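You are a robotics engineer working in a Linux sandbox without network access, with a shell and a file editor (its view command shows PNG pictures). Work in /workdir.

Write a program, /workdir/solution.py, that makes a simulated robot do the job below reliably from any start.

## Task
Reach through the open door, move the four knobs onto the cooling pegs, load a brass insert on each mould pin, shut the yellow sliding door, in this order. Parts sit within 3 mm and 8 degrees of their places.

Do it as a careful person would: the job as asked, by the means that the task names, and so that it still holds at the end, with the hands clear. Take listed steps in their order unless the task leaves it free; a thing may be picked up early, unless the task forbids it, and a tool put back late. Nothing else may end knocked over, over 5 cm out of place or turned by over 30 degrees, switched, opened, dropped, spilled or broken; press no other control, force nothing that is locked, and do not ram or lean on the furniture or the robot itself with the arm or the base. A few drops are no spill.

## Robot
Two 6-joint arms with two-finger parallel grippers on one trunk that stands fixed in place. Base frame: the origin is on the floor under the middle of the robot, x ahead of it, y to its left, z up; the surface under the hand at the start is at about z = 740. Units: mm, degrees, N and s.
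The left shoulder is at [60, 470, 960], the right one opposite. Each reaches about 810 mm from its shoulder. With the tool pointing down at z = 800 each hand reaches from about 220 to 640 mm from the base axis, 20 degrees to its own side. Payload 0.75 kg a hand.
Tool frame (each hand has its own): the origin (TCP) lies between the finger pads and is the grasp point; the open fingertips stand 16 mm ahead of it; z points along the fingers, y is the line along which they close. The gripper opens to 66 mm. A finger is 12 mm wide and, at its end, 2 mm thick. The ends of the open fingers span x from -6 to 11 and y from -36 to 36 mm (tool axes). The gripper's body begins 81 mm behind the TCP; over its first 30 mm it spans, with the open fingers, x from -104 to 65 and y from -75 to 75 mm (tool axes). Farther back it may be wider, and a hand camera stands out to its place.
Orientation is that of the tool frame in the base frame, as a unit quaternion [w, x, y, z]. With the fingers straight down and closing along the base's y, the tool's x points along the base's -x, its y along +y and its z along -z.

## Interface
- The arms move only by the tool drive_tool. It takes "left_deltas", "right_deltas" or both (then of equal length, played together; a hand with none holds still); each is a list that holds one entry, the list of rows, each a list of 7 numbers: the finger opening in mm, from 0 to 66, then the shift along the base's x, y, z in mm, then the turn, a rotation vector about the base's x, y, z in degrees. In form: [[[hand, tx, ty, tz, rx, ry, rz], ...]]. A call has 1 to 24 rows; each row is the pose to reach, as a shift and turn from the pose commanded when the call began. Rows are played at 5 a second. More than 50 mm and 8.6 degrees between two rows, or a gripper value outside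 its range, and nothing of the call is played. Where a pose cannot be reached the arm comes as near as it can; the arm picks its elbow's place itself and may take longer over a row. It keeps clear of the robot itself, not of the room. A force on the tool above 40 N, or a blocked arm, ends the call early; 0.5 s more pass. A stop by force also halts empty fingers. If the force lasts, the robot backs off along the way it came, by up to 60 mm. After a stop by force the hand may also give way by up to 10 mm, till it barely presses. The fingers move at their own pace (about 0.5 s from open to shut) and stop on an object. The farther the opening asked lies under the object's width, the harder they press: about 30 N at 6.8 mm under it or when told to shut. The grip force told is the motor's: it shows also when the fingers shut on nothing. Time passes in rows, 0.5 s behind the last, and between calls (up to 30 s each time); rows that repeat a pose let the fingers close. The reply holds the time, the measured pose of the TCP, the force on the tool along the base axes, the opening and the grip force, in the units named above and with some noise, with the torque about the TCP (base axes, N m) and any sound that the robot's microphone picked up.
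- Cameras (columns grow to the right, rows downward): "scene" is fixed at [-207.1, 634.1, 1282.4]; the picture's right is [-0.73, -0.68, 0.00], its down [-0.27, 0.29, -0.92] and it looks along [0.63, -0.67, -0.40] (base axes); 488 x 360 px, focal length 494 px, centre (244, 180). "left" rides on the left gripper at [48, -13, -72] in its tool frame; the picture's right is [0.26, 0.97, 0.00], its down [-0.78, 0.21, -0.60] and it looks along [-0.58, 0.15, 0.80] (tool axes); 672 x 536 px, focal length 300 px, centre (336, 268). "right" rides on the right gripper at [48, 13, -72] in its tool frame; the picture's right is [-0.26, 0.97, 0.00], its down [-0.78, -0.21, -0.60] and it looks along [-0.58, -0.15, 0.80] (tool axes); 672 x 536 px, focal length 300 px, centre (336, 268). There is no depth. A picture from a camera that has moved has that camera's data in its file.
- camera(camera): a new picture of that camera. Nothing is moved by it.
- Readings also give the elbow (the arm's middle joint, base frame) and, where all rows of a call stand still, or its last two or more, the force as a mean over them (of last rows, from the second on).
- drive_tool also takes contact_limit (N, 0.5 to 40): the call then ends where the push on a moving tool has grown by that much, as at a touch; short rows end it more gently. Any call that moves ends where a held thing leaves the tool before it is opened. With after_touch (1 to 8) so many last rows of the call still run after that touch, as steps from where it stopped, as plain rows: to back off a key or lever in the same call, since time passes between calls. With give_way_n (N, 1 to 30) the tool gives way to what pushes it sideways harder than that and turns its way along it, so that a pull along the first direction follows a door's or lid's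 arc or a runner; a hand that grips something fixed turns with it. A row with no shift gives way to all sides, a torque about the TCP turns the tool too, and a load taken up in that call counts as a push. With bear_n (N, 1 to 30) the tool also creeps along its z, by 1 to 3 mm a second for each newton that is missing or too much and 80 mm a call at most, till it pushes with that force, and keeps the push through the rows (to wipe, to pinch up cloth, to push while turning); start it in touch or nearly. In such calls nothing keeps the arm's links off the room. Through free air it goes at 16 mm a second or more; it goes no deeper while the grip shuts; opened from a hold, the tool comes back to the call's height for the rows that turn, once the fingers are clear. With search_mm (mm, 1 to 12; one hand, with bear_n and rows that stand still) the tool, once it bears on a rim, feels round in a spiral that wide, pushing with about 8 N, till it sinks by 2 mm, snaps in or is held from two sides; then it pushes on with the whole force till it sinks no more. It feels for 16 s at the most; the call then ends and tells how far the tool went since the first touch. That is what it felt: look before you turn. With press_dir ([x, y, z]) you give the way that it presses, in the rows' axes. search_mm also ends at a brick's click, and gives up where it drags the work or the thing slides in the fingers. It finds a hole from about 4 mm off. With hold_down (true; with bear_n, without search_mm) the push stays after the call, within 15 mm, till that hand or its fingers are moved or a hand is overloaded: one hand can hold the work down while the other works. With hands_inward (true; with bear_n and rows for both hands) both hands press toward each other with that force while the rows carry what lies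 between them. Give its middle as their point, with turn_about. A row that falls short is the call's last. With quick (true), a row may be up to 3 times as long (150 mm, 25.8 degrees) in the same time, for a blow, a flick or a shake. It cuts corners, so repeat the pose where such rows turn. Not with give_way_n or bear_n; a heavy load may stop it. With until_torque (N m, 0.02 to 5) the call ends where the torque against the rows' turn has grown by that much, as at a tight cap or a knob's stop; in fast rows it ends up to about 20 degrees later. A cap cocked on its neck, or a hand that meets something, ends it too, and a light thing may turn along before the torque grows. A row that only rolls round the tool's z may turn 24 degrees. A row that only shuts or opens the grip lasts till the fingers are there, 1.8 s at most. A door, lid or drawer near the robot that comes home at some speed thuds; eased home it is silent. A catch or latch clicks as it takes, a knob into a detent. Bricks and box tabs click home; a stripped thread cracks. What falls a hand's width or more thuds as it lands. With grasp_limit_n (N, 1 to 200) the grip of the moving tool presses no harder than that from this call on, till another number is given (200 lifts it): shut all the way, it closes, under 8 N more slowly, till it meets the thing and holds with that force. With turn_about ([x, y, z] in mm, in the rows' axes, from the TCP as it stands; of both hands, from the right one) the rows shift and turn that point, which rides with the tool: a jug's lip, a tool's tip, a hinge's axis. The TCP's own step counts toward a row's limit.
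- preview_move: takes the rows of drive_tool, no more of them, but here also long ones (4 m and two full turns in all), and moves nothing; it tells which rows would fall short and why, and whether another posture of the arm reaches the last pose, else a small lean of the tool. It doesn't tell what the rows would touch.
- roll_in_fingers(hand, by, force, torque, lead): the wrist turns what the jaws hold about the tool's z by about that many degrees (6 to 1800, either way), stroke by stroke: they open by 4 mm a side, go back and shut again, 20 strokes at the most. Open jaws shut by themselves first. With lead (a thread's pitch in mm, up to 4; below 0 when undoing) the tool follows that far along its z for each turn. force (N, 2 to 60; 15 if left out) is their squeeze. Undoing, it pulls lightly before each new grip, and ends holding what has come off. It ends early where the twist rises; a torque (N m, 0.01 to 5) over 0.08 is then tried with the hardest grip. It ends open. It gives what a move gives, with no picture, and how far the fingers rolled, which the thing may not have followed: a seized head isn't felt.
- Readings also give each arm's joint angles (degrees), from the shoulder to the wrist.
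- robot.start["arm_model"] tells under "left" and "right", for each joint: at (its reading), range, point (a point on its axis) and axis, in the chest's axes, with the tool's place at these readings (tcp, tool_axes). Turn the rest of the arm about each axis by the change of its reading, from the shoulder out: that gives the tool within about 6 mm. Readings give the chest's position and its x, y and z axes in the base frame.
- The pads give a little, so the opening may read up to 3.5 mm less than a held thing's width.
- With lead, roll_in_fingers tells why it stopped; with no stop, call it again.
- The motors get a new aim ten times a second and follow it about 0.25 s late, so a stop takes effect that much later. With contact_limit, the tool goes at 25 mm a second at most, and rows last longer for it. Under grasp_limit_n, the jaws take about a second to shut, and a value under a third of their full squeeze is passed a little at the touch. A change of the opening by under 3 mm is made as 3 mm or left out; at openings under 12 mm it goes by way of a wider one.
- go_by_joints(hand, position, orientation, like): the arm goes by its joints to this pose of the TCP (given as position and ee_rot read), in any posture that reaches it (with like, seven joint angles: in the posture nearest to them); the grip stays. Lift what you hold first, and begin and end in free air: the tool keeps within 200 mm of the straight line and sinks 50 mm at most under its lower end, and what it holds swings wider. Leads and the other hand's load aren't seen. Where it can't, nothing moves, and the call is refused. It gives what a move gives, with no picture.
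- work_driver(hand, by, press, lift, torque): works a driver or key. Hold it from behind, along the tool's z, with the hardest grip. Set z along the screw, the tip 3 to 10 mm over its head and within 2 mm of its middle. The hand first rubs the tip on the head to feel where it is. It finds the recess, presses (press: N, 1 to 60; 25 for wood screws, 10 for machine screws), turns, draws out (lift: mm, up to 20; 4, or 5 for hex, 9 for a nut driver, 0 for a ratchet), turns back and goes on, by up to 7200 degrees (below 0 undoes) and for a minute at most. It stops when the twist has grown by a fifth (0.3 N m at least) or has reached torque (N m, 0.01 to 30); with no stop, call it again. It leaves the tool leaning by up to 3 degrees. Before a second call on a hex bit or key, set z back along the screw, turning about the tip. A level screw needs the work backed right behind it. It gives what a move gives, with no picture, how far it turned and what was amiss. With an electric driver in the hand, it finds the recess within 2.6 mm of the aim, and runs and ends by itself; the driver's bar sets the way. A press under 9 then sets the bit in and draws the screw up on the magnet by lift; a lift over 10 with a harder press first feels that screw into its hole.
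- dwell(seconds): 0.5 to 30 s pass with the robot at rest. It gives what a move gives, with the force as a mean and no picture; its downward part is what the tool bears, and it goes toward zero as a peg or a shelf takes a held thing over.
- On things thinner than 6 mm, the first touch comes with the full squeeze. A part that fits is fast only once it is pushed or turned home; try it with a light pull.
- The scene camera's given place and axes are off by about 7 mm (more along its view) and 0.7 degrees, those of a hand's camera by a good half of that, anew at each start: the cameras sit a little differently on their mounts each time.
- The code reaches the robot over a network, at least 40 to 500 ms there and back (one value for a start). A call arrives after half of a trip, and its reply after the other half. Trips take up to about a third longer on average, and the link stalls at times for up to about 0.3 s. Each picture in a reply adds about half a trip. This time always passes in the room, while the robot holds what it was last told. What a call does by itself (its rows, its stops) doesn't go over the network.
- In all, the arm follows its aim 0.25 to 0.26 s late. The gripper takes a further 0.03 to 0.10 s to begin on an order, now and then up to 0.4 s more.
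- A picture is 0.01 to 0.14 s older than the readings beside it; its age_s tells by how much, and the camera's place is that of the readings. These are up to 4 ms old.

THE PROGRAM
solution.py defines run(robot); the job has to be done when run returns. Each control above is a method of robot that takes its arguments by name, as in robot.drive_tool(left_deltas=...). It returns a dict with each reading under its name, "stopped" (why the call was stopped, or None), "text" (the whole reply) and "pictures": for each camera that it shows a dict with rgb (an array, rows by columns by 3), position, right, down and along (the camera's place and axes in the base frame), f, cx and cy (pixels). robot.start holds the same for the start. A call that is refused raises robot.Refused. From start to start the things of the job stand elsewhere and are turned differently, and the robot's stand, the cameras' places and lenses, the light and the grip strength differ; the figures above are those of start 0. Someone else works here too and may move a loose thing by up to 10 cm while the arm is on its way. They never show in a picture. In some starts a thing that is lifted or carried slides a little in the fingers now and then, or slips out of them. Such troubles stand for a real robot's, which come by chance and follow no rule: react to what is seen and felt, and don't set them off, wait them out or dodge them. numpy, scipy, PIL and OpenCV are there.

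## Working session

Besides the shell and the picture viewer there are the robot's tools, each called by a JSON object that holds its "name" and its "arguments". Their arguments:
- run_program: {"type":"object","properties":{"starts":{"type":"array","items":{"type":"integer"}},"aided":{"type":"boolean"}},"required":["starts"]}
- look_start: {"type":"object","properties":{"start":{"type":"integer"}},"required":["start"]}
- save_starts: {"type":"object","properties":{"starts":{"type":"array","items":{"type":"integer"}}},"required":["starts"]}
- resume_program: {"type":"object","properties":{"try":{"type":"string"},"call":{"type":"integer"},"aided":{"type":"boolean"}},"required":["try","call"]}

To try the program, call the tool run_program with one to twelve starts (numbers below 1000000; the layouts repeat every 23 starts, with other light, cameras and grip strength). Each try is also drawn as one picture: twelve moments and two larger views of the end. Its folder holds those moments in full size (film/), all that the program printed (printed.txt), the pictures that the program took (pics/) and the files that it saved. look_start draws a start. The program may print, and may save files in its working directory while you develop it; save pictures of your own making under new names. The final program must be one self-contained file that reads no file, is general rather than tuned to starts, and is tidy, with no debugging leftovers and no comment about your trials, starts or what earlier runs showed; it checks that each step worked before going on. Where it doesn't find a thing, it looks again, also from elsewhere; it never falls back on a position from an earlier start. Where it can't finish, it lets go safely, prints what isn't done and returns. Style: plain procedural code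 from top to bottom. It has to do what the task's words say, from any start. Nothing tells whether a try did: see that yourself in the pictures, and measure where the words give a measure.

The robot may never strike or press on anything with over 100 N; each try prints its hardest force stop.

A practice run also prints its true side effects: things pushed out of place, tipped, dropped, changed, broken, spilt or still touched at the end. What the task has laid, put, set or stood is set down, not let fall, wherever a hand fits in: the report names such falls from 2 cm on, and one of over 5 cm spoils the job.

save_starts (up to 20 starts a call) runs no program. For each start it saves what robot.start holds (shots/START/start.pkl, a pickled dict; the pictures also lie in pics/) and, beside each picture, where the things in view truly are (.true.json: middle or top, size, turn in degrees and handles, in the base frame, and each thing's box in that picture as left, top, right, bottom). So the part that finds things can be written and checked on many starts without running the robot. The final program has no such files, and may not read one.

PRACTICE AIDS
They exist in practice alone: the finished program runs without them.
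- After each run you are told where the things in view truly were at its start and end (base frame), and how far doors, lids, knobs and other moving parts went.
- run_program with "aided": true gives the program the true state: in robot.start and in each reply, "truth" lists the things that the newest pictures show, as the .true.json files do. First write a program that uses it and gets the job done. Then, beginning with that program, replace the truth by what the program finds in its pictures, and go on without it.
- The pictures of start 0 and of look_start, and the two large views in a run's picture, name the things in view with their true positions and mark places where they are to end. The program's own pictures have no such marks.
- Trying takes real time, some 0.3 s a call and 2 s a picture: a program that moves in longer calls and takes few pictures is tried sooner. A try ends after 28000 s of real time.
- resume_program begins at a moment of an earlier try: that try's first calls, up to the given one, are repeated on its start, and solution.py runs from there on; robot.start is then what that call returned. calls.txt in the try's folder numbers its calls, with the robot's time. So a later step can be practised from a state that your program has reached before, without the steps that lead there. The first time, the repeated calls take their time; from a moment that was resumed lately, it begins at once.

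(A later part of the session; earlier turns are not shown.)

```bash
cd /workdir; cat src/p1.py
```

```text
"""Take the four knobs off the mould, load a brass insert on each pin and shut the door.

The hand cameras see the machine's edges, which tell both where the machine stands and how far the
arms' readings are off. Every part is looked at again before it is gripped, while it is held and
after it is let go. Lengths are in mm, angles in degrees.
"""
from contextlib import suppress
from itertools import product
from types import SimpleNamespace

import cv2
import numpy as np
from scipy.linalg import block_diag
from scipy.optimize import linear_sum_assignment
from scipy.spatial.transform import Rotation

UP = np.array([0.0, 0.0, 1.0])
HANDS = ("left", "right")
LOG = []
SKEW = lambda pin: 0
NOTE = TRACE = SEEN = SNAP = lambda *a: None

# ---------------------------------------------------------------------------------------------
# The equipment. x and y count from the middle of the mould, z from the floor. Each frame has its
# own shift and turn, which is measured; the machine's carries the others.
# ---------------------------------------------------------------------------------------------
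FRAMES = ("machine", "mould", "cooling", "rack", "door")
TABLE_Z = 740.0
MOULD_Z = 835.0
PLATE_Z = 752.0
DOOR_TRAVEL = 395.0
# The door's gap when it is open, when it is slid aside to get behind it, and what is aimed at to shut it.
DOOR_WIDE, DOOR_AJAR, DOOR_HOME = 390.0, 30.0, -15.0
HANDLE = np.array([-126.2, 235.4, 930.0])
HANDLE_RADIUS, HANDLE_HALF = 8.0, 66.0
DISC_RADIUS = 21.8
PIN_RADIUS, PIN_TOP_RADIUS = 4.0, 2.9
PIN_HEIGHT = {"mould": 15.0, "cooling": 13.8, "rack": 6.8}
PINS = {
    "mould": [(x, y, MOULD_Z) for x in (42.2, -42.2) for y in (43.6, -43.6)],
    "cooling": [(-193.0, -190.0 + 70.0 * k, PLATE_Z) for k in (1.5, 0.5, -0.5, -1.5)],
    "rack": [(-193.0, 170.0 + 50.0 * k, PLATE_Z) for k in (1.5, 0.5, -0.5, -1.5)],
}

SPOTS = [(-130.0, y, TABLE_Z) for y in range(-200, 151, 50)] + [(x, 10.0, TABLE_Z) for x in (-170, -205)]

# Colour mixes (red, green, blue) that are higher inside an outline than outside.
YELLOW = np.array([0.5, 0.5, -1.0])
PANEL = YELLOW.copy()
BLUISH = np.array([-1.0, 0.0, 1.0])
STEEL = np.array([-4.0, 0.0, 4.0])
DARK_STEEL = np.array([1.5, 0.0, -2.5])
BRIGHT = np.array([0.33, 0.34, 0.33])
REDDISH = np.array([1.0, 0.0, 0.0])
BLACK = np.column_stack([-YELLOW, -BRIGHT])
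BRASS = np.array([1.2, 0.0, -2.0])
GREY = np.column_stack([BRIGHT + 0.3 * REDDISH, 2 * BLUISH, 2 * BLUISH - 0.7 * BRIGHT, -BLUISH])

# name: frame, lowest corner, highest corner, colour of the outline if it serves as a landmark
BOXES = {
    "table": ("machine", (-280, -1200, 700), (700, 1200, TABLE_Z), None),
    "sill": ("machine", (-92.6, -210, TABLE_Z), (-68.8, 600, 754), None),
    "bed": ("machine", (-68.8, -208, TABLE_Z), (440, 208, 779.7), None),
    "slide": ("mould", (-69.5, -97, 783), (69.5, 97, 789.5), None),
    "runners": ("machine", (-66, -91, 779.7), (400, 91, 784.5), None),
    "mould": ("mould", (-63.7, -84.6, 789.5), (62.2, 84.6, MOULD_Z), DARK_STEEL),
    "left panel": ("machine", (-48, 200, 775), (402.6, 210, 860), None),
    "right panel": ("machine", (-48, -210, 775), (402.6, -200, 860), None),
    "left pane": ("machine", (-48, 202, 866), (440, 209, 1300), None),
    "right pane": ("machine", (-48, -209, 866), (440, -202, 1300), None),
    "left post": ("machine", (-66, 194.8, 779.7), (-48, 210, 1300), YELLOW),
    "right post": ("machine", (-66, -210, 779.7), (-48, -194.8, 1300), YELLOW),
    "top rail": ("machine", (-100, -215, 1275), (-47, 610, 1320), None),
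    "press": ("machine", (170, -150, 925), (420, 150, 1300), None),
    "door": ("door", (-85.8, 195.6, 758), (-75.5, 595.3, 1280), YELLOW),
    "handle foot": ("door", (-126, 227.4, 862), (-86, 243.4, 878), None),
    "handle head": ("door", (-126, 227.4, 982), (-86, 243.4, 998), None),
    "cooling": ("cooling", (-234.7, -339.6, TABLE_Z), (-165.6, -40.7, PLATE_Z), None),
    "rack": ("rack", (-224.8, 60.5, TABLE_Z), (-175.5, 279.8, PLATE_Z), -BRIGHT),
}
DOOR_BOXES = ("door", "handle", "handle foot", "handle head")
YELLOW_BOXES = ("door", "left post", "right post", "left panel", "right panel")
# More landmarks: the tops of the sill and the cooling plate, whose sides mirror the table, the
# panels as far as the panes leave them bare, and the feet of the left panel and of the bed.
FACES = (("machine", (-92.6, -200, 753.6), (-60, 200, 753.6), STEEL),
         ("machine", (-92.6, 215, 753.6), (-69, 590, 753.6), STEEL),
         ("cooling", (-234.9, -339.8, 750.7), (-165.4, -40.5, PLATE_Z), BLUISH),
         ("machine", (-48, 200, 779.7), (402.6, 206.7, 860), PANEL),
         ("machine", (-48, -206.7, 779.7), (402.6, -200, 860), PANEL),
         ("machine", (-48, 205, 778.8), (402.6, 209.8, 778.8), PANEL),
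         ("machine", (-60, 200, TABLE_Z), (402.6, 208, TABLE_Z), -BRIGHT))
# Room kept free for the leaflet stand beside the machine, and the robot's own deck (base frame).
LEAFLET_ROOM = [((-150, -750, 740), (200, -225, 830)), ((-110, -750, 740), (200, -225, 920)),
                ((-50, -750, 740), (200, -225, 1010)), ((-215, -750, 740), (200, -400, 800))]
DECK = ((-220, -620, 780), (178, 620, 833))

# rings: radius and height above the middle along the part's outline; grip_at: height of the grip
KNOB = SimpleNamespace(name="knob", rings=((22, -14), (19, 9), (15.5, 14)), half=14.0, radius=22.0,
                       colour=GREY, likely=0.65, sure=0.85, reversible=False, goal="cooling",
                       opening=58.0, gaps=(22, 47), grip_at=-3.0)
INSERT = SimpleNamespace(name="insert", rings=((7.8, -9), (7.8, 9)), half=9.0, radius=8.0,
                         colour=BRASS, likely=0.5, sure=0.7, reversible=True, goal="mould",
                         opening=34.0, gaps=(9, 19.5), grip_at=1.2)
BORE_RADIUS, BORE_END = 4.5, 8.6
FLUTES = 16
LEANING = 32.0
EDGE_ERROR = 0.3

# ---------------------------------------------------------------------------------------------
# The hand (tool frame). A finger's y counts outward from its gripping face.
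# ---------------------------------------------------------------------------------------------
GRIP_POINT = np.array([3.5, 0.0, 11.0])
TIP_POINT = np.array([1.5, 0.0, 13.3])
FINGER_EDGES = np.array([[(8.6, -0.7, 14.9), (0.1, -0.9, 14.6)],
                         [(-0.1, -0.9, 15.4), (-23.9, 5.6, -52.1)],
                         [(8.6, 0.6, 16.8), (18.5, 20.5, -30.8)]])
FINGER_PIECES = [np.array(p, float) for p in (
    [(8.5, 0, 17), (0, 0, 15.5), (8.5, 2, 17), (0, 2, 15.5), (-29, 8, -50), (-29, 25, -50),
     (17, 6, -33), (18, 19, -33), (15, 8, -55), (15, 25, -55)],
    [(x, y, z) for x, z in ((17, -33), (27, -42), (28, -48), (24, -56), (21, -66), (-29, -50),
                            (-25, -66)) for y in (6, 25)])]
# z, and the spans in x and y there
FINGER_SECTIONS = ((16.3, -6, 8.6, -0.4, 1.8), (11, -6, 9.8, -0.3, 3), (4, -6, 11.3, 0.2, 5.7),
                   (-5, -7.6, 13.2, 1.1, 9.3), (-16, -12, 15.5, 2.2, 13.6), (-29, -17, 18, 3.5, 19.5),
                   (-43, -23, 28, 5, 25), (-57, -27, 25, 6, 25))
# Middle and radius: the fingers' rail, the brackets on both sides and the wrist.
BODY_SPHERES = (*((0, y, -88, 28) for y in (-52, -26, 0, 26, 52)), (38, 0, -105, 25),
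                (-82, 0, -112, 31), (-45, 0, -128, 26), (0, 0, -125, 38), (0, 0, -160, 38),
                (0, 0, -198, 38))
HOVER = 38.0
RISES = (4.0, 18.0, HOVER + 8)
SLANT = 0.7
DEAR = 10.0
ROUGH = 30.0
RELEASE = 14.0
HANDLE_GRIP = np.array([3.0, 0.0, 5.0])
# The attitudes of the hand to choose from.
YAWS = np.arange(-180.0, 180.0, 10.0)
SKEWS = np.array([-20.0, -10.0, 0.0, 10.0, 20.0])
LEANS = np.arange(-50.0, 81.0, 5.0)
# Half the dead band of each joint, and the joints' range with some room to spare.
PLAY = np.array([0.14, 0.28, 0.32, 0.15, 0.15, 0.15])
JOINT_LOW = np.array([-120.0, -60.0, 28.0, -162.0, 14.0, -164.0])
JOINT_HIGH = np.array([120.0, 66.0, 169.0, 162.0, 118.0, 164.0])


class Setback(Exception):
    """A step did not work and has to be tried again."""


class GiveUp(Exception):
    """A step cannot be done."""


# ---------------------------------------------------------------------------------------------
# Geometry and kinematics
# ---------------------------------------------------------------------------------------------
def unit(v):
    return v / np.maximum(np.linalg.norm(v, axis=-1, keepdims=True), 1e-9)


def rotation(vector):
    return Rotation.from_rotvec(vector, degrees=True).as_matrix()


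def rotation_vector(matrix):
    return Rotation.from_matrix(matrix).as_rotvec(degrees=True)


def about(axis, angle):
    """Rotation matrices about the axis of that index, for an angle or an array of them."""
    angle = np.radians(angle)
    i, j = (axis + 1) % 3, (axis + 2) % 3
    matrix = np.zeros(np.shape(angle) + (3, 3))
    matrix[..., axis, axis] = 1.0
    matrix[..., i, i] = matrix[..., j, j] = np.cos(angle)
    matrix[..., j, i] = np.sin(angle)
    matrix[..., i, j] = -np.sin(angle)
    return matrix


def angle_between(a, b):
    return np.degrees(np.arccos(np.clip(np.sum(unit(a) * unit(b), axis=-1), -1, 1)))


def across(axis):
    """Two unit vectors square to the axis and to each other; the first is level."""
    first = unit(np.cross(UP, axis)) if abs(axis[2]) < 0.9999 else np.array([0.0, 1.0, 0.0])
    return np.array([first, np.cross(axis, first)])


def hand_attitude(yaw, lean):
    """Tool axes with the fingers closing level and leaning from straight down toward yaw."""
    return about(2, yaw) @ about(1, 180.0 - np.asarray(lean))


def chain(arm, q):
    """Elbow, wrist, TCP and tool axes for one or many sets of the six joint angles."""
    q = np.asarray(q, float)
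    swing = about(2, arm.side * q[..., 0])
    elbow = arm.shoulder + (swing @ about(1, q[..., 1] + arm.crook))[..., 2] * arm.lengths[0]
    forearm = swing @ about(1, q[..., 1] + q[..., 2])
    wrist = elbow + forearm[..., 2] * arm.lengths[1]
    axes = (forearm @ about(2, arm.side * q[..., 3]) @ about(1, q[..., 4])
            @ about(2, arm.side * q[..., 5]))
    return elbow, wrist, wrist + axes[..., 2] * arm.lengths[2], axes


def forward(arm, q):
    return chain(arm, q)[2:]


def inverse(arm, position, axes):
    """Joint angles for one or many tool poses, with the elbow up. Out of reach, the elbow is
    straight, which lies outside the joints' range."""
    upper, fore, hand = arm.lengths
    to_wrist = position - axes[..., 2] * hand - arm.shoulder
    heading = np.degrees(np.arctan2(to_wrist[..., 1], to_wrist[..., 0]))
    span = np.linalg.norm(to_wrist, axis=-1)
    aim = angle_between(to_wrist, UP)
    rise, drop = (np.degrees(np.arccos(np.clip((a * a + span ** 2 - b * b) / (2 * a * span), -1, 1)))
                  for a, b in ((upper, fore), (fore, upper)))
    rest = np.swapaxes(about(2, heading) @ about(1, aim + drop), -1, -2) @ axes
    return np.stack([arm.side * heading, aim - rise - arm.crook, rise + drop + arm.crook,
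                     arm.side * np.degrees(np.arctan2(rest[..., 1, 2], rest[..., 0, 2])),
                     np.degrees(np.arccos(np.clip(rest[..., 2, 2], -1, 1))),
                     arm.side * np.degrees(np.arctan2(rest[..., 2, 1], -rest[..., 2, 0]))], axis=-1)


def joints_near(arm, q, position, axes=None):
    """The joint angles nearest to q that give this position and, if given, these axes."""
    for _ in range(2):
        positions, attitudes = forward(arm, q + np.vstack([np.zeros(6), 0.01 * np.eye(6)]))
        misses = position - positions
        if axes is not None:
            misses = np.hstack([misses, 5 * rotation_vector(axes @ np.swapaxes(attitudes, 1, 2))])
        slope = (misses[0] - misses[1:]).T / 0.01
        q = q + np.linalg.solve(slope.T @ slope + 0.01 * np.eye(6), slope.T @ misses[0])
    return q


def picture_axes(picture):
    return Rotation.from_matrix(np.column_stack([picture[k] for k in ("right", "down", "along")])
                                ).as_matrix()


def take_reading(arm, reply):
    """Note an arm's joints and grip from a reply; the TCP's reading refines the joints'."""
    coarse = np.delete(np.array(reply[arm.name + "_joint angles"], float), 2)
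    arm.q = joints_near(arm, coarse, np.array(reply[arm.name + "_position"], float))
    arm.gap = float(reply[arm.name + "_finger_gap"])
    arm.force = np.array(reply[arm.name + "_wrist_force"], float)


def new_arm(start, name):
    model = start["arm_model"][name]
    shoulder, elbow, wrist = (np.array(model["point"][k], float) for k in (1, 3, 5))
    upper = elbow - shoulder
    outward = about(2, -np.sign(shoulder[1]) * model["at"][0])[:, 0]
    arm = SimpleNamespace(
        name=name, side=-np.sign(shoulder[1]), index=12 * HANDS.index(name),
        shoulder=shoulder + np.array(start["chest position"]),
        lengths=np.linalg.norm([upper, wrist - elbow, np.array(model["tcp"]) - wrist], axis=1),
        crook=np.degrees(np.arctan2(upper @ outward, upper[2])) - model["at"][1],
        opening=66.0, held=None, grip=None, parked=False)
    take_reading(arm, start)
    arm.command = arm.q.copy()
    position, axes = forward(arm, arm.q)
    picture = start["pictures"][name]
    arm.mount = (np.array(picture["position"]) - position) @ axes, axes.T @ picture_axes(picture)
    return arm


# ---------------------------------------------------------------------------------------------
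# What is believed about the arms' errors and the equipment's place (a Kalman filter). For each
# arm: six joint offsets, the camera's shift and its turn; for each frame: x, y and turn.
# ---------------------------------------------------------------------------------------------
def new_world(robot):
    arm_spread = [1.0, 1.0, 1.0, 2.5, 2.0, 2.5] + [3.5] * 3 + [0.3] * 3
    frame_spread = [30, 30, 5] + [3, 3, 0.5] + [4, 4, 0.7] * 2 + [1, 6, 0.05]
    return SimpleNamespace(
        robot=robot, arms=[new_arm(robot.start, name) for name in HANDS], parts=[],
        state=np.zeros(39), cov=np.diag(np.square(2 * arm_spread + frame_spread)),
        turn_of=KNOB, knob_lost=False, lost_at=None, searched=False, leaflet_back=0.0, setbacks=0,
        detours=0, door_goal=DOOR_WIDE, clicked=False, leaning=False, random=np.random.default_rng(0))


def frame_slice(frame):
    return slice(24 + 3 * FRAMES.index(frame), 27 + 3 * FRAMES.index(frame))


def frame_pose(state, frame):
    """Origin and axes of a frame in the base frame."""
    x, y, turn = state[frame_slice("machine")]
    origin, axes = np.array([x, y, 0.0]), about(2, turn)
    if frame != "machine":
        x, y, turn = state[frame_slice(frame)]
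        origin, axes = origin + axes @ [x, y, 0.0], axes @ about(2, turn)
    return origin, axes


def placed(state, frame, points):
    origin, axes = frame_pose(state, frame)
    return origin + np.asarray(points, float) @ axes.T


def in_machine(world, points):
    """Points of the base frame in the machine's."""
    origin, axes = frame_pose(world.state, "machine")
    return (points - origin) @ axes


def door_gap(world):
    return DOOR_TRAVEL + world.state[frame_slice("door")][1]
< truncated lines 315-503 >
...t(np.roll(pixels, 1, 0) - np.roll(pixels, -1, 0))[:, ::-1] * [1, -1]
    return points, normals * np.sign(np.sum((pixels - pixels.mean(0)) * normals))


def line_outline(camera, start, end, outward, count):
    """Points along a straight edge, and its normals in the picture on the outward side."""
    points = start + np.outer((np.arange(count) + 0.5) / count, end - start)
    pixels = project(camera, points)
    normals = unit(project(camera, points + unit(end - start)) - pixels)[:, ::-1] * [1, -1]
    side = np.sum((project(camera, points + outward) - pixels) * normals, axis=1)
    return points, normals * np.sign(side)[:, None]


def box_outlines(camera, pose, low, high):
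    """The edges of a box between a face that the camera sees and one that it doesn't, except at
    the foot of a wall that it only grazes."""
    origin, axes = pose
    eye = (camera.position - origin) @ axes
    corners = np.array([low, high], float)
    facing = np.array([eye < corners[0], eye > corners[1]])
    for k, a, b in product(range(3), (0, 1), (0, 1)):
        i, j = (k + 1) % 3, (k + 2) % 3
        if facing[a, i] != facing[b, j] and high[k] - low[k] > 25:
            ends, outward = corners.copy(), np.zeros(3)
            ends[:, i], ends[:, j] = corners[a, i], corners[b, j]
            outward[[i, j]] = 2 * a - 1, 2 * b - 1
            before, above = (eye - ends[0])[:2] @ outward[:2], eye[2] - high[2]
            if outward[2] >= 0 or high[2] - low[2] < 3 or before > 0.45 * above:
                yield line_outline(camera, *(origin + ends @ axes.T), axes @ outward,
                                   int((high[k] - low[k]) / 6))


def landmarks(state, camera):
    """The outlines of the equipment, each as frame, colour, points and normals."""
    marks = [(frame, colour, *edge) for frame, low, high, colour in (*BOXES.values(), *FACES)
             if colour is not None
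             for edge in box_outlines(camera, frame_pose(state, frame), low, high)]
    handle = placed(state, "door", HANDLE)
    marks += [("door", BLACK, *line_outline(camera, edge - 48 * UP, edge + 48 * UP, edge - handle, 16))
              for edge in handle + np.outer([-1, 1], HANDLE_RADIUS * across(unit(handle - camera.position))[0])]
    rounds = [("mould", BRIGHT, foot, DISC_RADIUS, 60) for foot in PINS["mould"]]
    rounds += [(frame, REDDISH, foot + UP * PIN_HEIGHT[frame], PIN_TOP_RADIUS, 16)
               for frame in ("cooling", "rack") for foot in PINS[frame]]
    for frame, colour, centre, radius, count in rounds:
        corners = placed(state, frame, circle(np.array(centre), UP, radius))
        if np.all((corners - camera.position) @ camera.axes[:, 2] > 20):
            points, normals = round_outline(camera, corners, count)
            whole = (frame != "mould") | (np.abs((points - placed(state, frame, UP))
                                                 @ frame_pose(state, frame)[1][:, 0]) < 60.0)
            marks.append((frame, colour, points[whole], normals[whole]))
    return marks


def contrast(inside, outside, colour):
    """How much more of a colour, or of any of several, lies inside than outside, relative to the
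    brightness."""
    step = (inside - outside) @ colour
    if colour.ndim == 2:
        step = step.max(axis=-1)
    return step / ((inside + outside) @ BRIGHT / 2 + 25)


def outline_match(view, points, normals, colour, width):
    """For each point from -1 to 1, how well the picture shows an edge there; and which of the
    points lie in the picture."""
    pixels = project(view.camera, points)
    step = contrast(sample(view.rgb, pixels - width * normals),
                    sample(view.rgb, pixels + width * normals), colour)
    return np.clip(step / 0.4, -1, 1), in_picture(view, points)


def edge_steps(view, pixels, normals, colour, reach):
    """Offsets along the normals, in half pixels up to reach, and the step in colour at each."""
    offsets = np.arange(-reach - 2.5, reach + 2.6, 0.5)
    profile = sample(view.rgb, pixels[:, None] + offsets[:, None] * normals[:, None])
    inside = (profile[:, :-8] + profile[:, 1:-7] + profile[:, 2:-6] + profile[:, 3:-5]) / 4
    outside = (profile[:, 5:-3] + profile[:, 6:-2] + profile[:, 7:-1] + profile[:, 8:]) / 4
    level = profile.mean(1, keepdims=True)
    return offsets[4:-4], contrast(level + (inside - outside) / 2, level - (inside - outside) / 2, colour)


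def find_edges(view, pixels, normals, colour, reach):
    """The best edge within reach along each normal: its pixel, and whether there is one."""
    offsets, steps = edge_steps(view, pixels, normals, colour, reach)
    best = 1 + np.argmax((steps * np.exp(-0.5 * (offsets / reach) ** 2))[:, 1:-1], axis=1)
    rows = np.arange(len(pixels))
    for _ in range(2):
        climb = np.sign(steps[rows, best + 1] - steps[rows, best - 1]).astype(int)
        best = np.clip(np.where(steps[rows, best + climb] > steps[rows, best], best + climb, best),
                       1, len(offsets) - 2)
    before, peak, after = (steps[rows, best + k] for k in (-1, 0, 1))
    shift = offsets[best] + 0.25 * (after - before) / np.maximum(2 * peak - before - after, 1e-6)
    return pixels + shift[:, None] * normals, (peak > 0.1) & (peak >= np.maximum(before, after))


# ---------------------------------------------------------------------------------------------
# Measuring the camera's mount, the arms' errors and the equipment's place
# ---------------------------------------------------------------------------------------------
def finger_outlines(camera, gap):
    """Three edges near the tip of each finger, as points and normals."""
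    edges = []
    for side in (-1, 1):
        middle = finger_points(camera, gap, side, np.array([-2.0, 8.0, -15.0]))
        for edge in FINGER_EDGES:
            start, end = finger_points(camera, gap, side, edge)
            edges.append(line_outline(camera, start, end, unit((start + end) / 2 - middle), 20))
    return [np.array(column) for column in zip(*edges)]


def measure_mount(world, views):
    """Find how a camera sits on its hand from where its views show the open fingers. True if
    each of their edges was found."""
    shift = slice(views[0].arm.index + 6, views[0].arm.index + 9)
    camera, gap = camera_at(world.state, views[0]), views[0].gap
    points, normals = (column.reshape(120, -1) for column in finger_outlines(camera, gap))
    best = np.zeros(3)
    for spread, width in ((4.0, 4.0), (1.2, 2.0)):
        tries = best + spread * world.random.normal(size=(4000, 3))
        pixels = project(camera, points - (tries @ camera.tool[1].T)[:, None])
        steps = [contrast(sample(view.rgb, pixels - width * normals),
                          sample(view.rgb, pixels + width * normals), -BRIGHT) for view in views]
        best = tries[np.argmax(np.clip(steps, -0.3, 0.6).mean((0, 2)))]

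    def pixels_for(state):
        camera = camera_at(state, views[0])
        return project(camera, finger_outlines(camera, gap)[0].reshape(-1, 3))

    def misses(state):
        return np.sum((pixels_for(state) - edges) * normals, axis=-1)[found] / 2.5

    estimate = world.state.copy()
    estimate[shift] += best
    for reach in (5.0, 3.0):
        edges, found = (np.array(column) for column in zip(
            *(find_edges(view, pixels_for(estimate), normals, -BRIGHT, reach) for view in views)))
        estimate, cov = fit_step(misses, estimate, world.state, world.cov, reach / 5)
    world.state, world.cov = estimate, cov
    found[found] = np.abs(misses(estimate)) < 0.6
    LOG.append(("wide", found.any(0).reshape(6, -1).mean(1)))
    return found.any(0).reshape(6, -1).mean(1).min() > 0.5


def measure_attitude(world, view):
    """Turn the camera till the picture's straight lines run along the machine's axes."""
    grey = (255 * (view.rgb @ BRIGHT / 255) ** 0.6).astype(np.uint8)
    lines = cv2.createLineSegmentDetector().detect(grey)[0].reshape(-1, 2, 2) + 0.5
    lengths = np.linalg.norm(lines[:, 0] - lines[:, 1], axis=1)
    lines, weights = lines[lengths > 25], np.minimum(lengths[lengths > 25], 120)

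    def planes(state):
        rays = rays_through(camera_at(state, view), lines)
        return unit(np.cross(rays[:, 0], rays[:, 1])) @ frame_pose(state, "machine")[1]

    normals, best = planes(world.state), np.zeros(3)
    for spread, sharpness in (((7, 7, 20), 0.02), ((1.5, 1.5, 1.5), 0.006)):
        tries = best + world.random.uniform(-1, 1, (12000, 3)) * spread
        off = np.abs(rotation(tries) @ normals.T).min(1)
        best = tries[np.argmax(np.exp(-(off / sharpness) ** 2) @ weights)]

    def attitude(state):
        return frame_pose(state, "machine")[1].T @ camera_at(state, view).axes

    seen, estimate = rotation(best) @ attitude(world.state), world.state
    for _ in range(2):
        estimate, cov = fit_step(lambda s: rotation_vector(attitude(s) @ seen.T) / 0.4,
                                 estimate, world.state, world.cov, 1e3)
    world.state, world.cov = estimate, cov


def search_frame(world, views, frame, xs, ys, step):
    """Move a frame to where its outlines fit the views best, near any of these shifts."""
    index = frame_slice(frame).start
    nearby = np.array(list(product(np.linspace(-step / 2, step / 2, 11), repeat=2)))
    best = (-np.inf, None)
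    for node in product(xs, ys):
        state = world.state.copy()
        state[index:index + 2] = node
        shifts = np.pad(nearby, ((0, 0), (0, 1))) @ frame_pose(state, frame)[1].T
        score = np.zeros(len(nearby))
        for view in views:
            for own, colour, points, normals in landmarks(state, view.camera):
                if frame in ("machine", own):
                    match, shown = outline_match(view, points[::2] + shifts[:, None], normals[::2],
                                                 colour, 4.0)
                    score += np.sum((match - 0.2) * shown, axis=1)
        best = max(best, (score.max(), tuple(node + nearby[np.argmax(score)])))
    world.state[index:index + 2] = best[1]


def likeliest_change(world, slope, strengths):
    """The change of state that puts most outline points on edges. slope tells how it moves each
    point along its normal, strengths how strong the edges are there, in steps of half a pixel."""
    root = np.linalg.cholesky(world.cov)
    effects, sizes, directions = np.linalg.svd(slope @ root, full_matrices=False)
    effects, directions = (effects * sizes)[:, :9], directions[:9]
    stride = np.linalg.norm(effects, axis=0) / np.sqrt(len(effects))
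    rows, middle = np.arange(len(strengths)), strengths.shape[1] // 2
    tries = world.random.normal(size=(2500, len(directions))) * world.random.uniform(0, 3.5, (2500, 1))
    for blur in (7.0, 5.0, 3.5, 2.5, 1.8, 1.2):
        kernel = np.exp(-0.5 * (np.arange(-3 * blur, 3 * blur, 0.5) / blur) ** 2)
        merit = np.max([np.roll(strengths, k - len(kernel) // 2, 1) * weight
                        for k, weight in enumerate(kernel)], axis=0)
        columns = np.clip(np.rint(2 * tries @ effects.T).astype(int) + middle, 0, 2 * middle)
        scores = merit[rows, columns].sum(1) - 0.5 * np.square(tries).sum(1)
        best = tries[np.argsort(-scores)[:100]]
        jumps = world.random.normal(size=(1500, len(directions))) * np.minimum(0.3 * blur / stride, 0.6)
        tries = np.vstack([best, np.tile(best, (15, 1)) + jumps])
    LOG.append(("wide", np.round(stride, 1), np.round(best[0], 1)))
    return root @ (best[0] @ directions)


def clear_of_yellow(world, view, points, normals):
    """Which outline points have none of the yellow equipment beside them in the picture."""
    yellow = solids(world, {*BOXES, "pins", "handle"}.difference(YELLOW_BOXES), keep_free=False)
    beside = rays_through(view.camera, project(view.camera, points) + 4 * normals)
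    return in_sight(view.camera.position, yellow, view.camera.position + 1500 * beside)


def measure_place(world, view):
    """Fit the equipment's outlines to a view. Returns how many points of each frame fit, and how
    many should have."""
    drift = np.zeros(len(world.state))
    drift[frame_slice("mould").start:] = [0.2, 0.2, 0.02] * 3 + [0.1, 0.5, 0.0]
    world.cov = world.cov + np.diag(drift ** 2)
    set_camera(world, view)
    obstacles = in_the_way(world, view, keep_free=True)
    marks = landmarks(world.state, view.camera)
    points, normals = (np.concatenate([m[k] for m in marks]) for k in (2, 3))
    owner = np.concatenate([np.full(len(m[2]), k) for k, m in enumerate(marks)])
    shown = in_picture(view, points)
    shown[shown] = in_sight(view.camera.position, obstacles, points[shown])
    shown &= ~np.array([m[1] is YELLOW for m in marks])[owner] | clear_of_yellow(world, view, points, normals)
    points, normals, owner = points[shown], normals[shown], owner[shown]
    frames = np.array([FRAMES.index(m[0]) for m in marks])[owner]

    def poses(state):
        origins, axes = zip(*(frame_pose(state, frame) for frame in FRAMES))
        return np.array(origins)[frames], np.array(axes)[frames]

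    origins, axes = poses(world.state)
    local = np.einsum("ni,nij->nj", points - origins, axes)

    def pixels(state):
        origins, axes = poses(state)
        return project(camera_at(state, view), origins + np.einsum("nij,nj->ni", axes, local))

    def by_outline(function, state, reach):
        return [function(view, pixels(state)[owner == k], normals[owner == k], marks[k][1], reach)
                for k in np.unique(owner)]

    def misses(state):
        return (np.sum((pixels(state) - edges) * normals, axis=1) / spread)[found]

    # The points of one outline share the error of its place in the model.
    shared = EDGE_ERROR * view.f / np.linalg.norm(points - view.camera.position, axis=1)
    spread = np.sqrt(1.0 + np.bincount(owner)[owner] * shared ** 2)
    strengths = np.concatenate([steps for _, steps in by_outline(edge_steps, world.state, 45.0)])
    slope = slopes(lambda state: np.sum(pixels(state) * normals, axis=1), world.state)[1]
    estimate = world.state + likeliest_change(world, slope, np.clip(strengths / 0.35, 0, 1))
    for reach in (5.0, 4.0, 3.0):
        edges, found = (np.concatenate(column) for column in zip(*by_outline(find_edges, estimate, reach)))
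        estimate, cov = fit_step(misses, estimate, world.state, world.cov, 0.6 * reach / spread[found])
    world.state, world.cov = estimate, cov
    set_camera(world, view)
    fitting = frames[found][np.abs(misses(estimate)) * spread[found] < 1.0 + 2 * shared[found]]
    view.debug = (pixels(estimate), edges, found, normals, points, owner, marks)
    return {frame: (int(np.sum(fitting == k)), int(np.sum(frames == k)))
            for k, frame in enumerate(FRAMES)}


def loosen_arm(world, arm, way):
    """An arm's errors change a little as its posture does."""
    joints = np.arange(arm.index, arm.index + 6)
    world.cov[joints, joints] += np.square([0.04, 0.08, 0.08, 0.1, 0.1, 0.1]) * min(way / 60, 2)
```

```bash
cd /workdir; sed -n 314,505p src/p1.py
```

```text
    return DOOR_TRAVEL + world.state[frame_slice("door")][1]


def true_joints(world, arm):
    return arm.q + world.state[arm.index:arm.index + 6]


def tool_pose(world, arm):
    return forward(arm, true_joints(world, arm))


def camera_at(state, view):
    """The camera of a view, with the errors of this state taken out."""
    errors = state[view.arm.index:view.arm.index + 12]
    position, axes = forward(view.arm, view.q + errors[:6])
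    return SimpleNamespace(position=position + axes @ (view.arm.mount[0] + errors[6:9]),
                           axes=axes @ rotation(errors[9:]) @ view.arm.mount[1],
                           f=view.f, centre=view.centre, tool=(position, axes))


def slopes(function, x):
    """A function's values at x, and their derivatives."""
    now = function(x)
    return now, np.array([(function(x + 0.01 * d) - now) / 0.01 for d in np.eye(len(x))]).T


def fit_step(misses, estimate, prior, prior_cov, scale):
    """One robust Gauss-Newton step. misses(x) gives errors in units of their spread; those over
    scale count less and less. Returns the new estimate and its covariance."""
    now, slope = slopes(misses, estimate)
    stiffness = np.linalg.inv(prior_cov)
    step = np.zeros(len(estimate))
    for _ in range(6):
        weighted = slope.T / (1 + ((now + slope @ step) / scale) ** 2) ** 2
        cov = np.linalg.inv(weighted @ slope + stiffness)
        step = cov @ (stiffness @ (prior - estimate) - weighted @ now)
    return estimate + step, cov


# ---------------------------------------------------------------------------------------------
# Distances to the equipment and the parts
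# ---------------------------------------------------------------------------------------------
def pin_places(world, frame):
    return placed(world.state, frame, PINS[frame])


def among(thing, things):
    return any(thing is other for other in things)


def part_cone(part, grown=0.0):
    kind = part.kind
    return part.centre, part.axis, kind.half + grown, kind.radius + grown, kind.rings[1][0] + grown


def solids(world, without=(), extra=(), keep_free=True):
    """All that stands about, except the named boxes and the given parts: boxes (axes, middle along
    them, half size) and cones (middle, axis, half height, radius at the foot and at the top)."""
    poses = {frame: frame_pose(world.state, frame) for frame in FRAMES}
    boxes = [(poses[frame], low, high) for name, (frame, low, high, _) in BOXES.items()
             if name not in without] + [((np.zeros(3), np.eye(3)), *DECK)]
    if keep_free:
        boxes += [(poses["machine"], np.add(low, (world.leaflet_back, 0, 0)), high) for low, high in LEAFLET_ROOM]
    boxes = [(axes, origin @ axes + np.add(high, low) / 2, np.subtract(high, low) / 2)
             for (origin, axes), low, high in boxes]
    cones = [(arm.shoulder - 100 * UP, UP, 120, 70, 70) for arm in world.arms] + list(extra)
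    cones += [(foot + UP * height / 2, UP, height / 2, PIN_RADIUS, PIN_RADIUS)
              for frame, height in PIN_HEIGHT.items() if "pins" not in without
              for foot in pin_places(world, frame)]
    if "handle" not in without:
        cones += [(placed(world.state, "door", HANDLE), UP, HANDLE_HALF, HANDLE_RADIUS, HANDLE_RADIUS)]
    cones += [part_cone(part) for part in world.parts
              if not among(part, [*without, *(arm.held for arm in world.arms)])]
    return [[np.array(column, np.float32) for column in zip(*rows)] for rows in (boxes, cones)]


def cone_distances(cones, points):
    """Signed distances of points (coordinate, cone, point) from their cones."""
    centres, directions, heights, feet, tops = (column.T[..., None] for column in cones)
    along = ((points - centres) * directions).sum(0)
    radius = feet + (tops - feet) * np.clip(0.5 + along / (2 * heights), 0, 1)
    side = np.sqrt(np.maximum(np.square(points - centres).sum(0) - along ** 2, 0)) - radius
    end = np.abs(along) - heights
    return np.hypot(np.maximum(side, 0), np.maximum(end, 0)) + np.minimum(np.maximum(side, end), 0)


def distance_to(obstacles, points):
    """Signed distance from each point to the nearest obstacle."""
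    (axes, middles, halves), cones = obstacles
    flat = points.reshape(-1, 3).astype(np.float32).T
    out = np.abs(axes.transpose(2, 0, 1) @ flat - middles.T[..., None]) - halves.T[..., None]
    boxes = np.sqrt(np.square(np.maximum(out, 0)).sum(0)) + np.minimum(out.max(0), 0)
    return np.minimum(boxes.min(0), cone_distances(cones, flat[:, None]).min(0)).reshape(points.shape[:-1])


def in_sight(eye, obstacles, points):
    """Which points no obstacle hides from an eye."""
    (axes, middles, halves), cones = obstacles
    length = np.linalg.norm(eye - points, axis=1)
    toward = unit(eye - points)
    faces = np.multiply.outer([-1, 1], halves - 0.7) + middles
    crossings = (faces[:, :, None] - points @ axes) / (toward @ axes + 1e-9)
    enter, leave = crossings.min(0).max(-1), crossings.max(0).min(-1)
    seen = ~np.any(np.maximum(enter, 2.5) < np.minimum(leave, length), axis=0)
    nearest = np.einsum("cnk,nk->cn", cones[0][:, None] - points, toward)
    for share in (-1.0, -0.5, 0.0, 0.5, 1.0):
        gone = np.clip(nearest + share * cones[2][:, None], 2.5, length)
        seen &= cone_distances(cones, points.T[:, None] + gone * toward.T[:, None]).min(0) > -0.7
    return seen


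def floor_under(world, points):
    """Height of the surface that a part at each of these points would rest on."""
    points = np.asarray(points, float)
    height = np.full(points.shape[:-1], TABLE_Z)
    for name in ("sill", "bed", "runners", "slide", "mould", "cooling", "rack"):
        frame, low, high, _ = BOXES[name]
        origin, axes = frame_pose(world.state, frame)
        local = (points[..., :2] - origin[:2]) @ axes[:2, :2]
        over = np.all((local >= low[:2]) & (local <= high[:2]), axis=-1)
        height = np.where(over, np.maximum(height, high[2]), height)
    return np.where(points[..., 0] < DECK[1][0], DECK[1][2], height)


# ---------------------------------------------------------------------------------------------
# Pictures: outlines and the edges found along them
# ---------------------------------------------------------------------------------------------
def new_view(arm, picture):
    axes = picture_axes(picture) @ arm.mount[1].T
    q = joints_near(arm, arm.q, np.array(picture["position"]) - axes @ arm.mount[0], axes)
    rgb = np.asarray(picture["rgb"], np.float32)[..., :3]
    return SimpleNamespace(arm=arm, q=q, gap=arm.gap, f=float(picture["f"]),
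                           centre=np.array([picture["cx"], picture["cy"]], float),
                           rgb=cv2.GaussianBlur(rgb, (0, 0), 0.7))


def project(camera, points):
    local = (points - camera.position) @ camera.axes
    return camera.centre + camera.f * local[..., :2] / np.maximum(local[..., 2:], 1.0)


def rays_through(camera, pixels):
    flat = (pixels - camera.centre) / camera.f
    return unit(np.concatenate([flat, np.ones(flat.shape[:-1] + (1,))], axis=-1) @ camera.axes.T)


def sample(image, pixels, mode=cv2.INTER_LINEAR):
    """The image's values at pixels of any shape."""
    flat = np.clip(pixels.reshape(-1, 2) - 0.5, -9, 9999).astype(np.float32)
    values = cv2.remap(image, np.resize(flat, (len(flat) // 500 + 1, 500, 2)), None, mode,
                       borderMode=cv2.BORDER_REPLICATE)
    return values.reshape(-1, *image.shape[2:])[:len(flat)].reshape(pixels.shape[:-1] + image.shape[2:])


def finger_points(camera, gap, side, points):
    position, axes = camera.tool
    return position + ((points + [0, gap / 2, 0]) * [1, side, 1]) @ axes.T


def set_camera(world, view, rim=3):
    """Give the view its camera as now believed, and mark what the fingers leave free."""
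    view.camera = camera_at(world.state, view)
    free = np.ones(view.rgb.shape[:2], np.uint8)
    for side, piece in product((-1, 1), FINGER_PIECES):
        corners = project(view.camera, finger_points(view.camera, view.gap, side, piece))
        cv2.fillConvexPoly(free, cv2.convexHull(np.round(corners).astype(np.int32)), 0)
    free[[0, -1]] = free[:, [0, -1]] = 0
    view.free = cv2.erode(free, np.ones((2 * rim + 1, 2 * rim + 1), np.uint8))


def in_picture(view, points):
    ahead = (points - view.camera.position) @ view.camera.axes[:, 2] > 20
    return ahead & (sample(view.free, project(view.camera, points), cv2.INTER_NEAREST) > 0)


def circle(centre, axis, radius, count=40):
    turn = np.linspace(0, 2 * np.pi, count, endpoint=False)
    return centre + radius * np.column_stack([np.cos(turn), np.sin(turn)]) @ across(axis)


def round_outline(camera, corners, count):
    """Points along the outline of a convex body, and the outward normals in the picture."""
    pixels = project(camera, corners)
    hull = cv2.convexHull(pixels.astype(np.float32), returnPoints=False)[:, 0]
    hull = np.append(hull, hull[0])
    run = np.append(0, np.cumsum(np.linalg.norm(np.diff(pixels[hull], axis=0), axis=1)))
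    stops = np.linspace(0, run[-1], count, endpoint=False)
    points = np.column_stack([np.interp(stops, run, corners[hull, k]) for k in range(3)])
    pixels = project(camera, points)
    normals = unit(np.roll(pixels, 1, 0) - np.roll(pixels, -1, 0))[:, ::-1] * [1, -1]
    return points, normals * np.sign(np.sum((pixels - pixels.mean(0)) * normals))
```

```bash
cd /workdir; cat src/p2.py
```

```text
# ---------------------------------------------------------------------------------------------
# Finding the knobs and inserts
# ---------------------------------------------------------------------------------------------
def grid(xs, ys):
    return np.stack(np.meshgrid(xs, ys), axis=-1).reshape(-1, 2)


def resting_height(kind, axis):
    """How far above the floor the middle of a part lies."""
    return max(r * np.hypot(axis[0], axis[1]) - h * axis[2] for r, h in kind.rings)


def postures(kind):
    """The axes with which a part can rest: standing, lying, leaning on a pin and on its head."""
    (foot, low), (top, high) = kind.rings[:2]
    lying = unit(np.array([high - low, 0.0, top - foot]))
    if kind.reversible:
        return [UP, *(about(2, np.arange(0, 180, 22.5)) @ lying)]
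    turns = about(2, np.arange(0, 360, 30))
    return [UP, *(turns @ lying), *(turns @ about(1, LEANING) @ UP), -UP]


def likeness(view, kind):
    """For each pixel from 0 to 1, how much its surroundings have the colour of such a part."""
    red, green, blue = np.log(view.rgb + 10).transpose(2, 0, 1)
    if kind is INSERT:
        alike = (green - blue > 0.33) & (green - blue < 1.4) & (red - green > 0.04)
    else:
        alike = (np.abs(red - blue) < 0.25) & (green > np.log(45))
    return cv2.blur(alike.astype(np.float32), (7, 7))


def part_outlines(camera, kind, centre, axis):
    """A part's outline and, if it shows, an insert's bore, each as colour, points and normals."""
    corners = np.concatenate([circle(centre + h * axis, axis, r) for r, h in kind.rings])
    outlines = [(kind.colour, *round_outline(camera, corners, 60))]
    facing = unit(camera.position - centre) @ axis
    if kind is INSERT and abs(facing) > 0.25:
        bore = circle(centre + np.sign(facing) * BORE_END * axis, axis, BORE_RADIUS)
        outlines.append((-REDDISH, *round_outline(camera, bore, 24)))
    return outlines


def well_placed(view, points):
    """Which points the camera sees from near enough and from well above."""
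    sight = points - view.camera.position
    distance = np.linalg.norm(sight, axis=-1)
    return (distance < 480) & (sight @ view.camera.axes[:, 2] > 35) & (-sight[..., 2] > 0.4 * distance)


def resting_on(world, kind, spots, axis):
    """The middles of parts that rest on these spots with this axis."""
    return np.column_stack([spots[:, :2], floor_under(world, spots) + resting_height(kind, axis)])


def rough_scores(view, kind, centres, axis):
    """How well the picture shows a part with this axis at each of these places."""
    camera = view.camera
    scores = np.full(len(centres), -1.0)
    near = sample(view.likeness[kind.name], project(camera, centres)) > 0.15
    near |= ~in_picture(view, centres)
    if near.any():
        sight = centres[near] - camera.position
        first = unit(np.cross(sight, camera.axes[:, 0]))
        turn = np.linspace(0, 2 * np.pi, 20, endpoint=False)[:, None, None]
        outward = np.cos(turn) * first + np.sin(turn) * unit(np.cross(sight, first))
        radial = unit(outward - (outward @ axis)[..., None] * axis)
        rims = np.array([h * axis + r * radial for r, h in kind.rings])
        farthest = np.argmax(np.sum(rims * outward, axis=-1), axis=0)
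        points = centres[near] + np.take_along_axis(rims, farthest[None, ..., None], 0)[0]
        normals = unit(project(camera, points + outward) - project(camera, points))
        match, shown = outline_match(view, points, normals, kind.colour, 2.5)
        scores[near] = np.sum(match * shown, axis=0) / np.maximum(shown.sum(0), 14)
    return scores


def fluting(view, centre, axis):
    """From -1 to 1, how well the brightness round the wall of a knob repeats from flute to flute."""
    wall = np.array([circle(centre + h * axis, axis, 19.7 - 0.13 * h, 8 * FLUTES) for h in (-10, -6, -2, 2, 5)])
    facing = np.sum(unit(wall[2] - centre + 4.6 * axis) * unit(view.camera.position - wall[2]), axis=1)
    shade = np.log(sample(view.rgb, project(view.camera, wall)) @ BRIGHT + 10).mean(0)
    ripple = np.clip(shade - np.mean([np.roll(shade, k) for k in range(-4, 4)], axis=0), -0.15, 0.15)
    ripple *= np.clip(facing / 0.3, 0, 1) * in_picture(view, wall).all(0)
    return ripple @ np.roll(ripple, 8) / (ripple @ ripple + 0.01)


def fit_part(view, obstacles, kind, centre, axis, spread, reaches):
    """Fit a part to a view, from a guess with the covariance of its shift and turn. The score
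    tells how well it fits and shown how much of it is in sight, both from 0 to 1."""
    camera = view.camera
    per_mm = view.f / np.linalg.norm(centre - camera.position)
    estimate, cov = np.zeros(6), spread
    for reach in reaches:
        turn = rotation(estimate[3:])
        outlines = part_outlines(camera, kind, centre + estimate[:3], turn @ axis)
        points, normals = (np.concatenate([o[k] for o in outlines]) for k in (1, 2))
        reach = max(2.0, reach * per_mm)
        edges, found = (np.concatenate(column) for column in zip(
            *(find_edges(view, project(camera, p), n, colour, reach) for colour, p, n in outlines)))
        shown = in_picture(view, points) & in_sight(view.camera.position, obstacles, points)
        offsets = (points - centre - estimate[:3]) @ turn
        bore = found & shown & (np.arange(len(points)) >= 60)

        def misses(x):
            # A bore's edge may show anywhere on its chamfer, so its size is left free within that.
            pixels = project(camera, centre + x[:3] + offsets @ rotation(x[3:]).T)
            off = np.sum((pixels - edges) * normals, axis=1)
            if bore.sum() > 16:
                off[bore] -= np.clip(off[bore].mean(), -0.7 * per_mm, 0.3 * per_mm)
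            return off[found & shown] / 2.0

        estimate, cov = fit_step(misses, estimate, np.zeros(6), spread, reach / 4)
    match = np.concatenate([outline_match(view, p, n, colour, 2.0)[0] for colour, p, n in outlines])
    close = np.zeros(len(points))
    close[found & shown] = np.exp(-(2.0 * misses(estimate) / (0.7 + 0.4 * per_mm)) ** 2)
    merit = np.where(match > 0, match * (0.3 + 0.7 * close), match) * shown
    centre, axis = centre + estimate[:3], rotation(estimate[3:]) @ axis
    inside = centre + 0.55 * (points[:60] - centre)[shown[:60]]
    alike = sample(view.likeness[kind.name], project(camera, inside)).sum() / max(len(inside), 1)
    score = merit[:60].sum() / max(shown[:60].sum(), 30)
    score += fluting(view, centre, axis) if kind is KNOB else merit[60:].sum() / 48
    return SimpleNamespace(kind=kind, centre=centre, axis=axis, cov=cov, shown=shown[:60].mean(),
                           score=score * min(1.0, alike / 0.4), distance=view.f / per_mm, doubt=0,
                           debug=(project(camera, points), edges, found & shown, normals))


def resting_spread(axis):
    """The covariance of a guess at a part that rests on a level surface or leans on something."""
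    if 0.5 < axis[2] < 0.98:
        return np.diag(np.square([3.0, 3.0, 1.5, 7.0, 7.0, 7.0]))
    return np.diag(np.square([3.0, 3.0, 0.3, 0.5, 0.5, 0.5 if abs(axis[2]) > 0.9 else 12.0]))


def best_fit(world, view, obstacles, kind, near, axes):
    """The place near a spot, and the posture among these, that fit the view best."""
    steps = np.linspace(-1, 1, 9) * (3 + kind.radius / 3)
    spots = near[:2] + grid(steps, steps)
    guesses = []
    for axis in axes:
        centres = resting_on(world, kind, spots, axis)
        scores = rough_scores(view, kind, centres, axis)
        guesses.append((scores.max(), centres[np.argmax(scores)], axis))
    guesses[1:] = sorted(guesses[1:], key=lambda guess: -guess[0])[:2]
    fits = [fit_part(view, obstacles, kind, centre, axis, resting_spread(axis), (2.5, 1.5, 1.0))
            for _, centre, axis in guesses]
    return max(fits, key=lambda fit: fit.score * min(1.0, fit.shown + 0.25) + 0.1 * fit.axis[2])


def parts_of(world, kind):
    return [part for part in world.parts if part.kind is kind]


def forget(world, part):
    """A part is no longer where it was; it has to be searched for, beginning there."""
    world.parts = [other for other in world.parts if other is not part]
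    world.lost_at, world.searched = part.centre, False


def in_the_way(world, view, without=(), keep_free=False):
    """The obstacles that may hide something from a view, with what its own hand holds."""
    held = view.arm.held
    extra = [part_cone(held, 1.5)] if held and not among(held, without) else []
    return solids(world, without, extra, keep_free)


def check_part(world, view, part):
    """Measure a known part anew if the view shows it well; doubt it if it isn't there."""
    distance = np.linalg.norm(part.centre - view.camera.position)
    points = part_outlines(view.camera, part.kind, part.centre, part.axis)[0][1]
    if not well_placed(view, part.centre) or in_picture(view, points).mean() < 0.5:
        return
    obstacles = in_the_way(world, view, (part, "pins"))
    shown = np.mean(in_picture(view, points) & in_sight(view.camera.position, obstacles, points))
    if shown < (0.5 if distance < 150 else 0.7):
        return
    fit = best_fit(world, view, obstacles, part.kind, part.centre, [part.axis])
    if fit.score < part.kind.sure and (part.kind is INSERT or world.knob_lost):
        fit = best_fit(world, view, obstacles, part.kind, part.centre, postures(part.kind))
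    LOG.append(("check", view, part.centre, fit))
    if fit.score > part.kind.likely:
        moved = np.linalg.norm(fit.centre - part.centre) > 5 and fit.score > part.kind.sure
        if moved or distance < max(150, 1.2 * part.distance):
            vars(part).update(vars(fit), view=view)
        part.doubt = 0
    elif shown > 0.75:
        part.doubt += 1


def find_parts(world, view, kind, spots, axes):
    """Add the parts of a kind that the view shows on these spots and that aren't known yet."""
    spots = placed(world.state, "machine", np.pad(spots, ((0, 0), (0, 1))))[:, :2]
    centres = np.column_stack([spots, floor_under(world, spots) + kind.half])
    hopeful = well_placed(view, centres) & in_picture(view, centres)
    hopeful &= sample(view.likeness[kind.name], project(view.camera, centres)) > 0.15
    obstacles, centres = in_the_way(world, view, ("pins",)), centres[hopeful]
    centres = centres[distance_to(obstacles, centres + UP * kind.radius) > 0.6 * kind.radius]
    scores = np.max([rough_scores(view, kind, resting_on(world, kind, centres, axis), axis)
                     for axis in axes], axis=0)
    centres, scores = centres[scores > 0.4], scores[scores > 0.4]
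    scores *= in_sight(view.camera.position, obstacles, centres + UP * kind.half)
    for _ in range(14):
        if not scores.any():
            break
        guess = centres[np.argmax(scores)]
        fit = best_fit(world, view, in_the_way(world, view, ("pins",)), kind, guess, axes)
        LOG.append(("find", view, guess, fit))
        apart = all(np.linalg.norm(fit.centre - part.centre) > 0.85 * (kind.radius + part.kind.radius)
                    for part in world.parts)
        real = apart and fit.shown > 0.7 and fit.score > kind.sure
        if real:
            fit.view = view
            world.parts.append(fit)
        scores[np.linalg.norm(centres - guess, axis=1) < kind.radius * (1.7 if real else 0.8)] = 0


def measure_held(world, view):
    """Measure how the held part sits between the fingers; it may have slid, most likely down."""
    arm, part = view.arm, view.arm.held
    position, axes = view.camera.tool
    centre, axis = position + axes @ arm.grip[0], axes @ arm.grip[1]
    whole = SimpleNamespace(**{**vars(view), "free": np.ones_like(view.free)})
    obstacles = in_the_way(world, view, (part, "pins"))
    frame = np.column_stack([unit(np.cross(axes[:, 1], UP)), axes[:, 1], UP])

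    def unlikeliness(centres, tilted):
        return (np.linalg.norm((centres - centre) @ frame / [30, 10, 150], axis=-1)
                + np.abs((centres - centre) @ unit(centre - view.camera.position)) / 60
                + angle_between(tilted, axis) / 150)

    def fit_from(centre, axis, spread):
        spread = block_diag(frame, frame) * spread
        return fit_part(whole, obstacles, part.kind, centre, axis, spread @ spread.T, (1.5, 1.0, 0.7))

    centres = centre + grid(np.arange(-9, 9.1, 1.0), np.arange(-18, 9.1, 0.75)) @ frame[:, ::2].T
    guesses = []
    for tilted in rotation(np.outer(range(-45, 46, 9), axes[:, 1])) @ axis:
        scores = rough_scores(whole, part.kind, centres, tilted) - unlikeliness(centres, tilted)
        guesses.append((scores.max(), centres[np.argmax(scores)], tilted))
    fits = [fit_from(centre, axis, (0.6, 0.7, 1.0, 1.0, 2.0, 1.0))]
    fits += [fit_from(*guess[1:], (1.0, 0.7, 2.0, 1.0, 4.0, 1.0))
             for guess in sorted(guesses, key=lambda guess: -guess[0])[:3]]
    fit = max(fits, key=lambda fit: fit.score - unlikeliness(fit.centre, fit.axis))
    LOG.append(("held", view, centre, fit))
    vars(part).update(vars(fit), view=view)
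    arm.grip = (fit.centre - position) @ axes, fit.axis @ axes


def locate(world, view):
    """Fit the equipment to a view, allowing for greater errors of the arm if need be. True if it
    fits; a view that doesn't changes nothing."""
    state, cov = world.state, world.cov
    for doubt in (0.0, 1.0):
        joints = np.arange(view.arm.index, view.arm.index + 6)
        world.cov[joints, joints] += doubt * np.square([0.3, 0.4, 0.4, 1.0, 1.0, 1.0])
        view.support = measure_place(world, view)
        fitting, shown = np.sum(list(view.support.values()), axis=0)
        if fitting >= 0.45 * shown:
            return True
        world.state, world.cov = state, cov
    return False


def study(world, view):
    """Take from a view all that it tells about the equipment and the parts."""
    origin, axes = frame_pose(world.state, "machine")
    if not locate(world, view):
        raise Setback("the picture does not match the machine")
    for part in world.parts:
        part.centre = placed(world.state, "machine", (part.centre - origin) @ axes)
    view.likeness = {kind.name: likeness(view, kind) for kind in (KNOB, INSERT)}
    if view.arm.held:
        measure_held(world, view)
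    for part in sorted(world.parts, key=lambda p: np.linalg.norm(p.centre - view.camera.position)):
        if not among(part, [arm.held for arm in world.arms]):
            check_part(world, view, part)
    for part in world.parts:
        if part.doubt >= 2:
            forget(world, part)
    if len(parts_of(world, KNOB)) < 4:
        spots = np.vstack([grid(range(-60, 61, 3), range(-81, 82, 3)), np.array(PINS["cooling"])[:, :2]])
        find_parts(world, view, KNOB, spots, [UP])
    if len(parts_of(world, KNOB)) < 4 and world.knob_lost:
        find_parts(world, view, KNOB, grid(range(-276, 200, 4), range(-500, 600, 4)), postures(KNOB))
    find_parts(world, view, INSERT, grid(range(-276, 200, 3), range(-500, 600, 3)), postures(INSERT))
```

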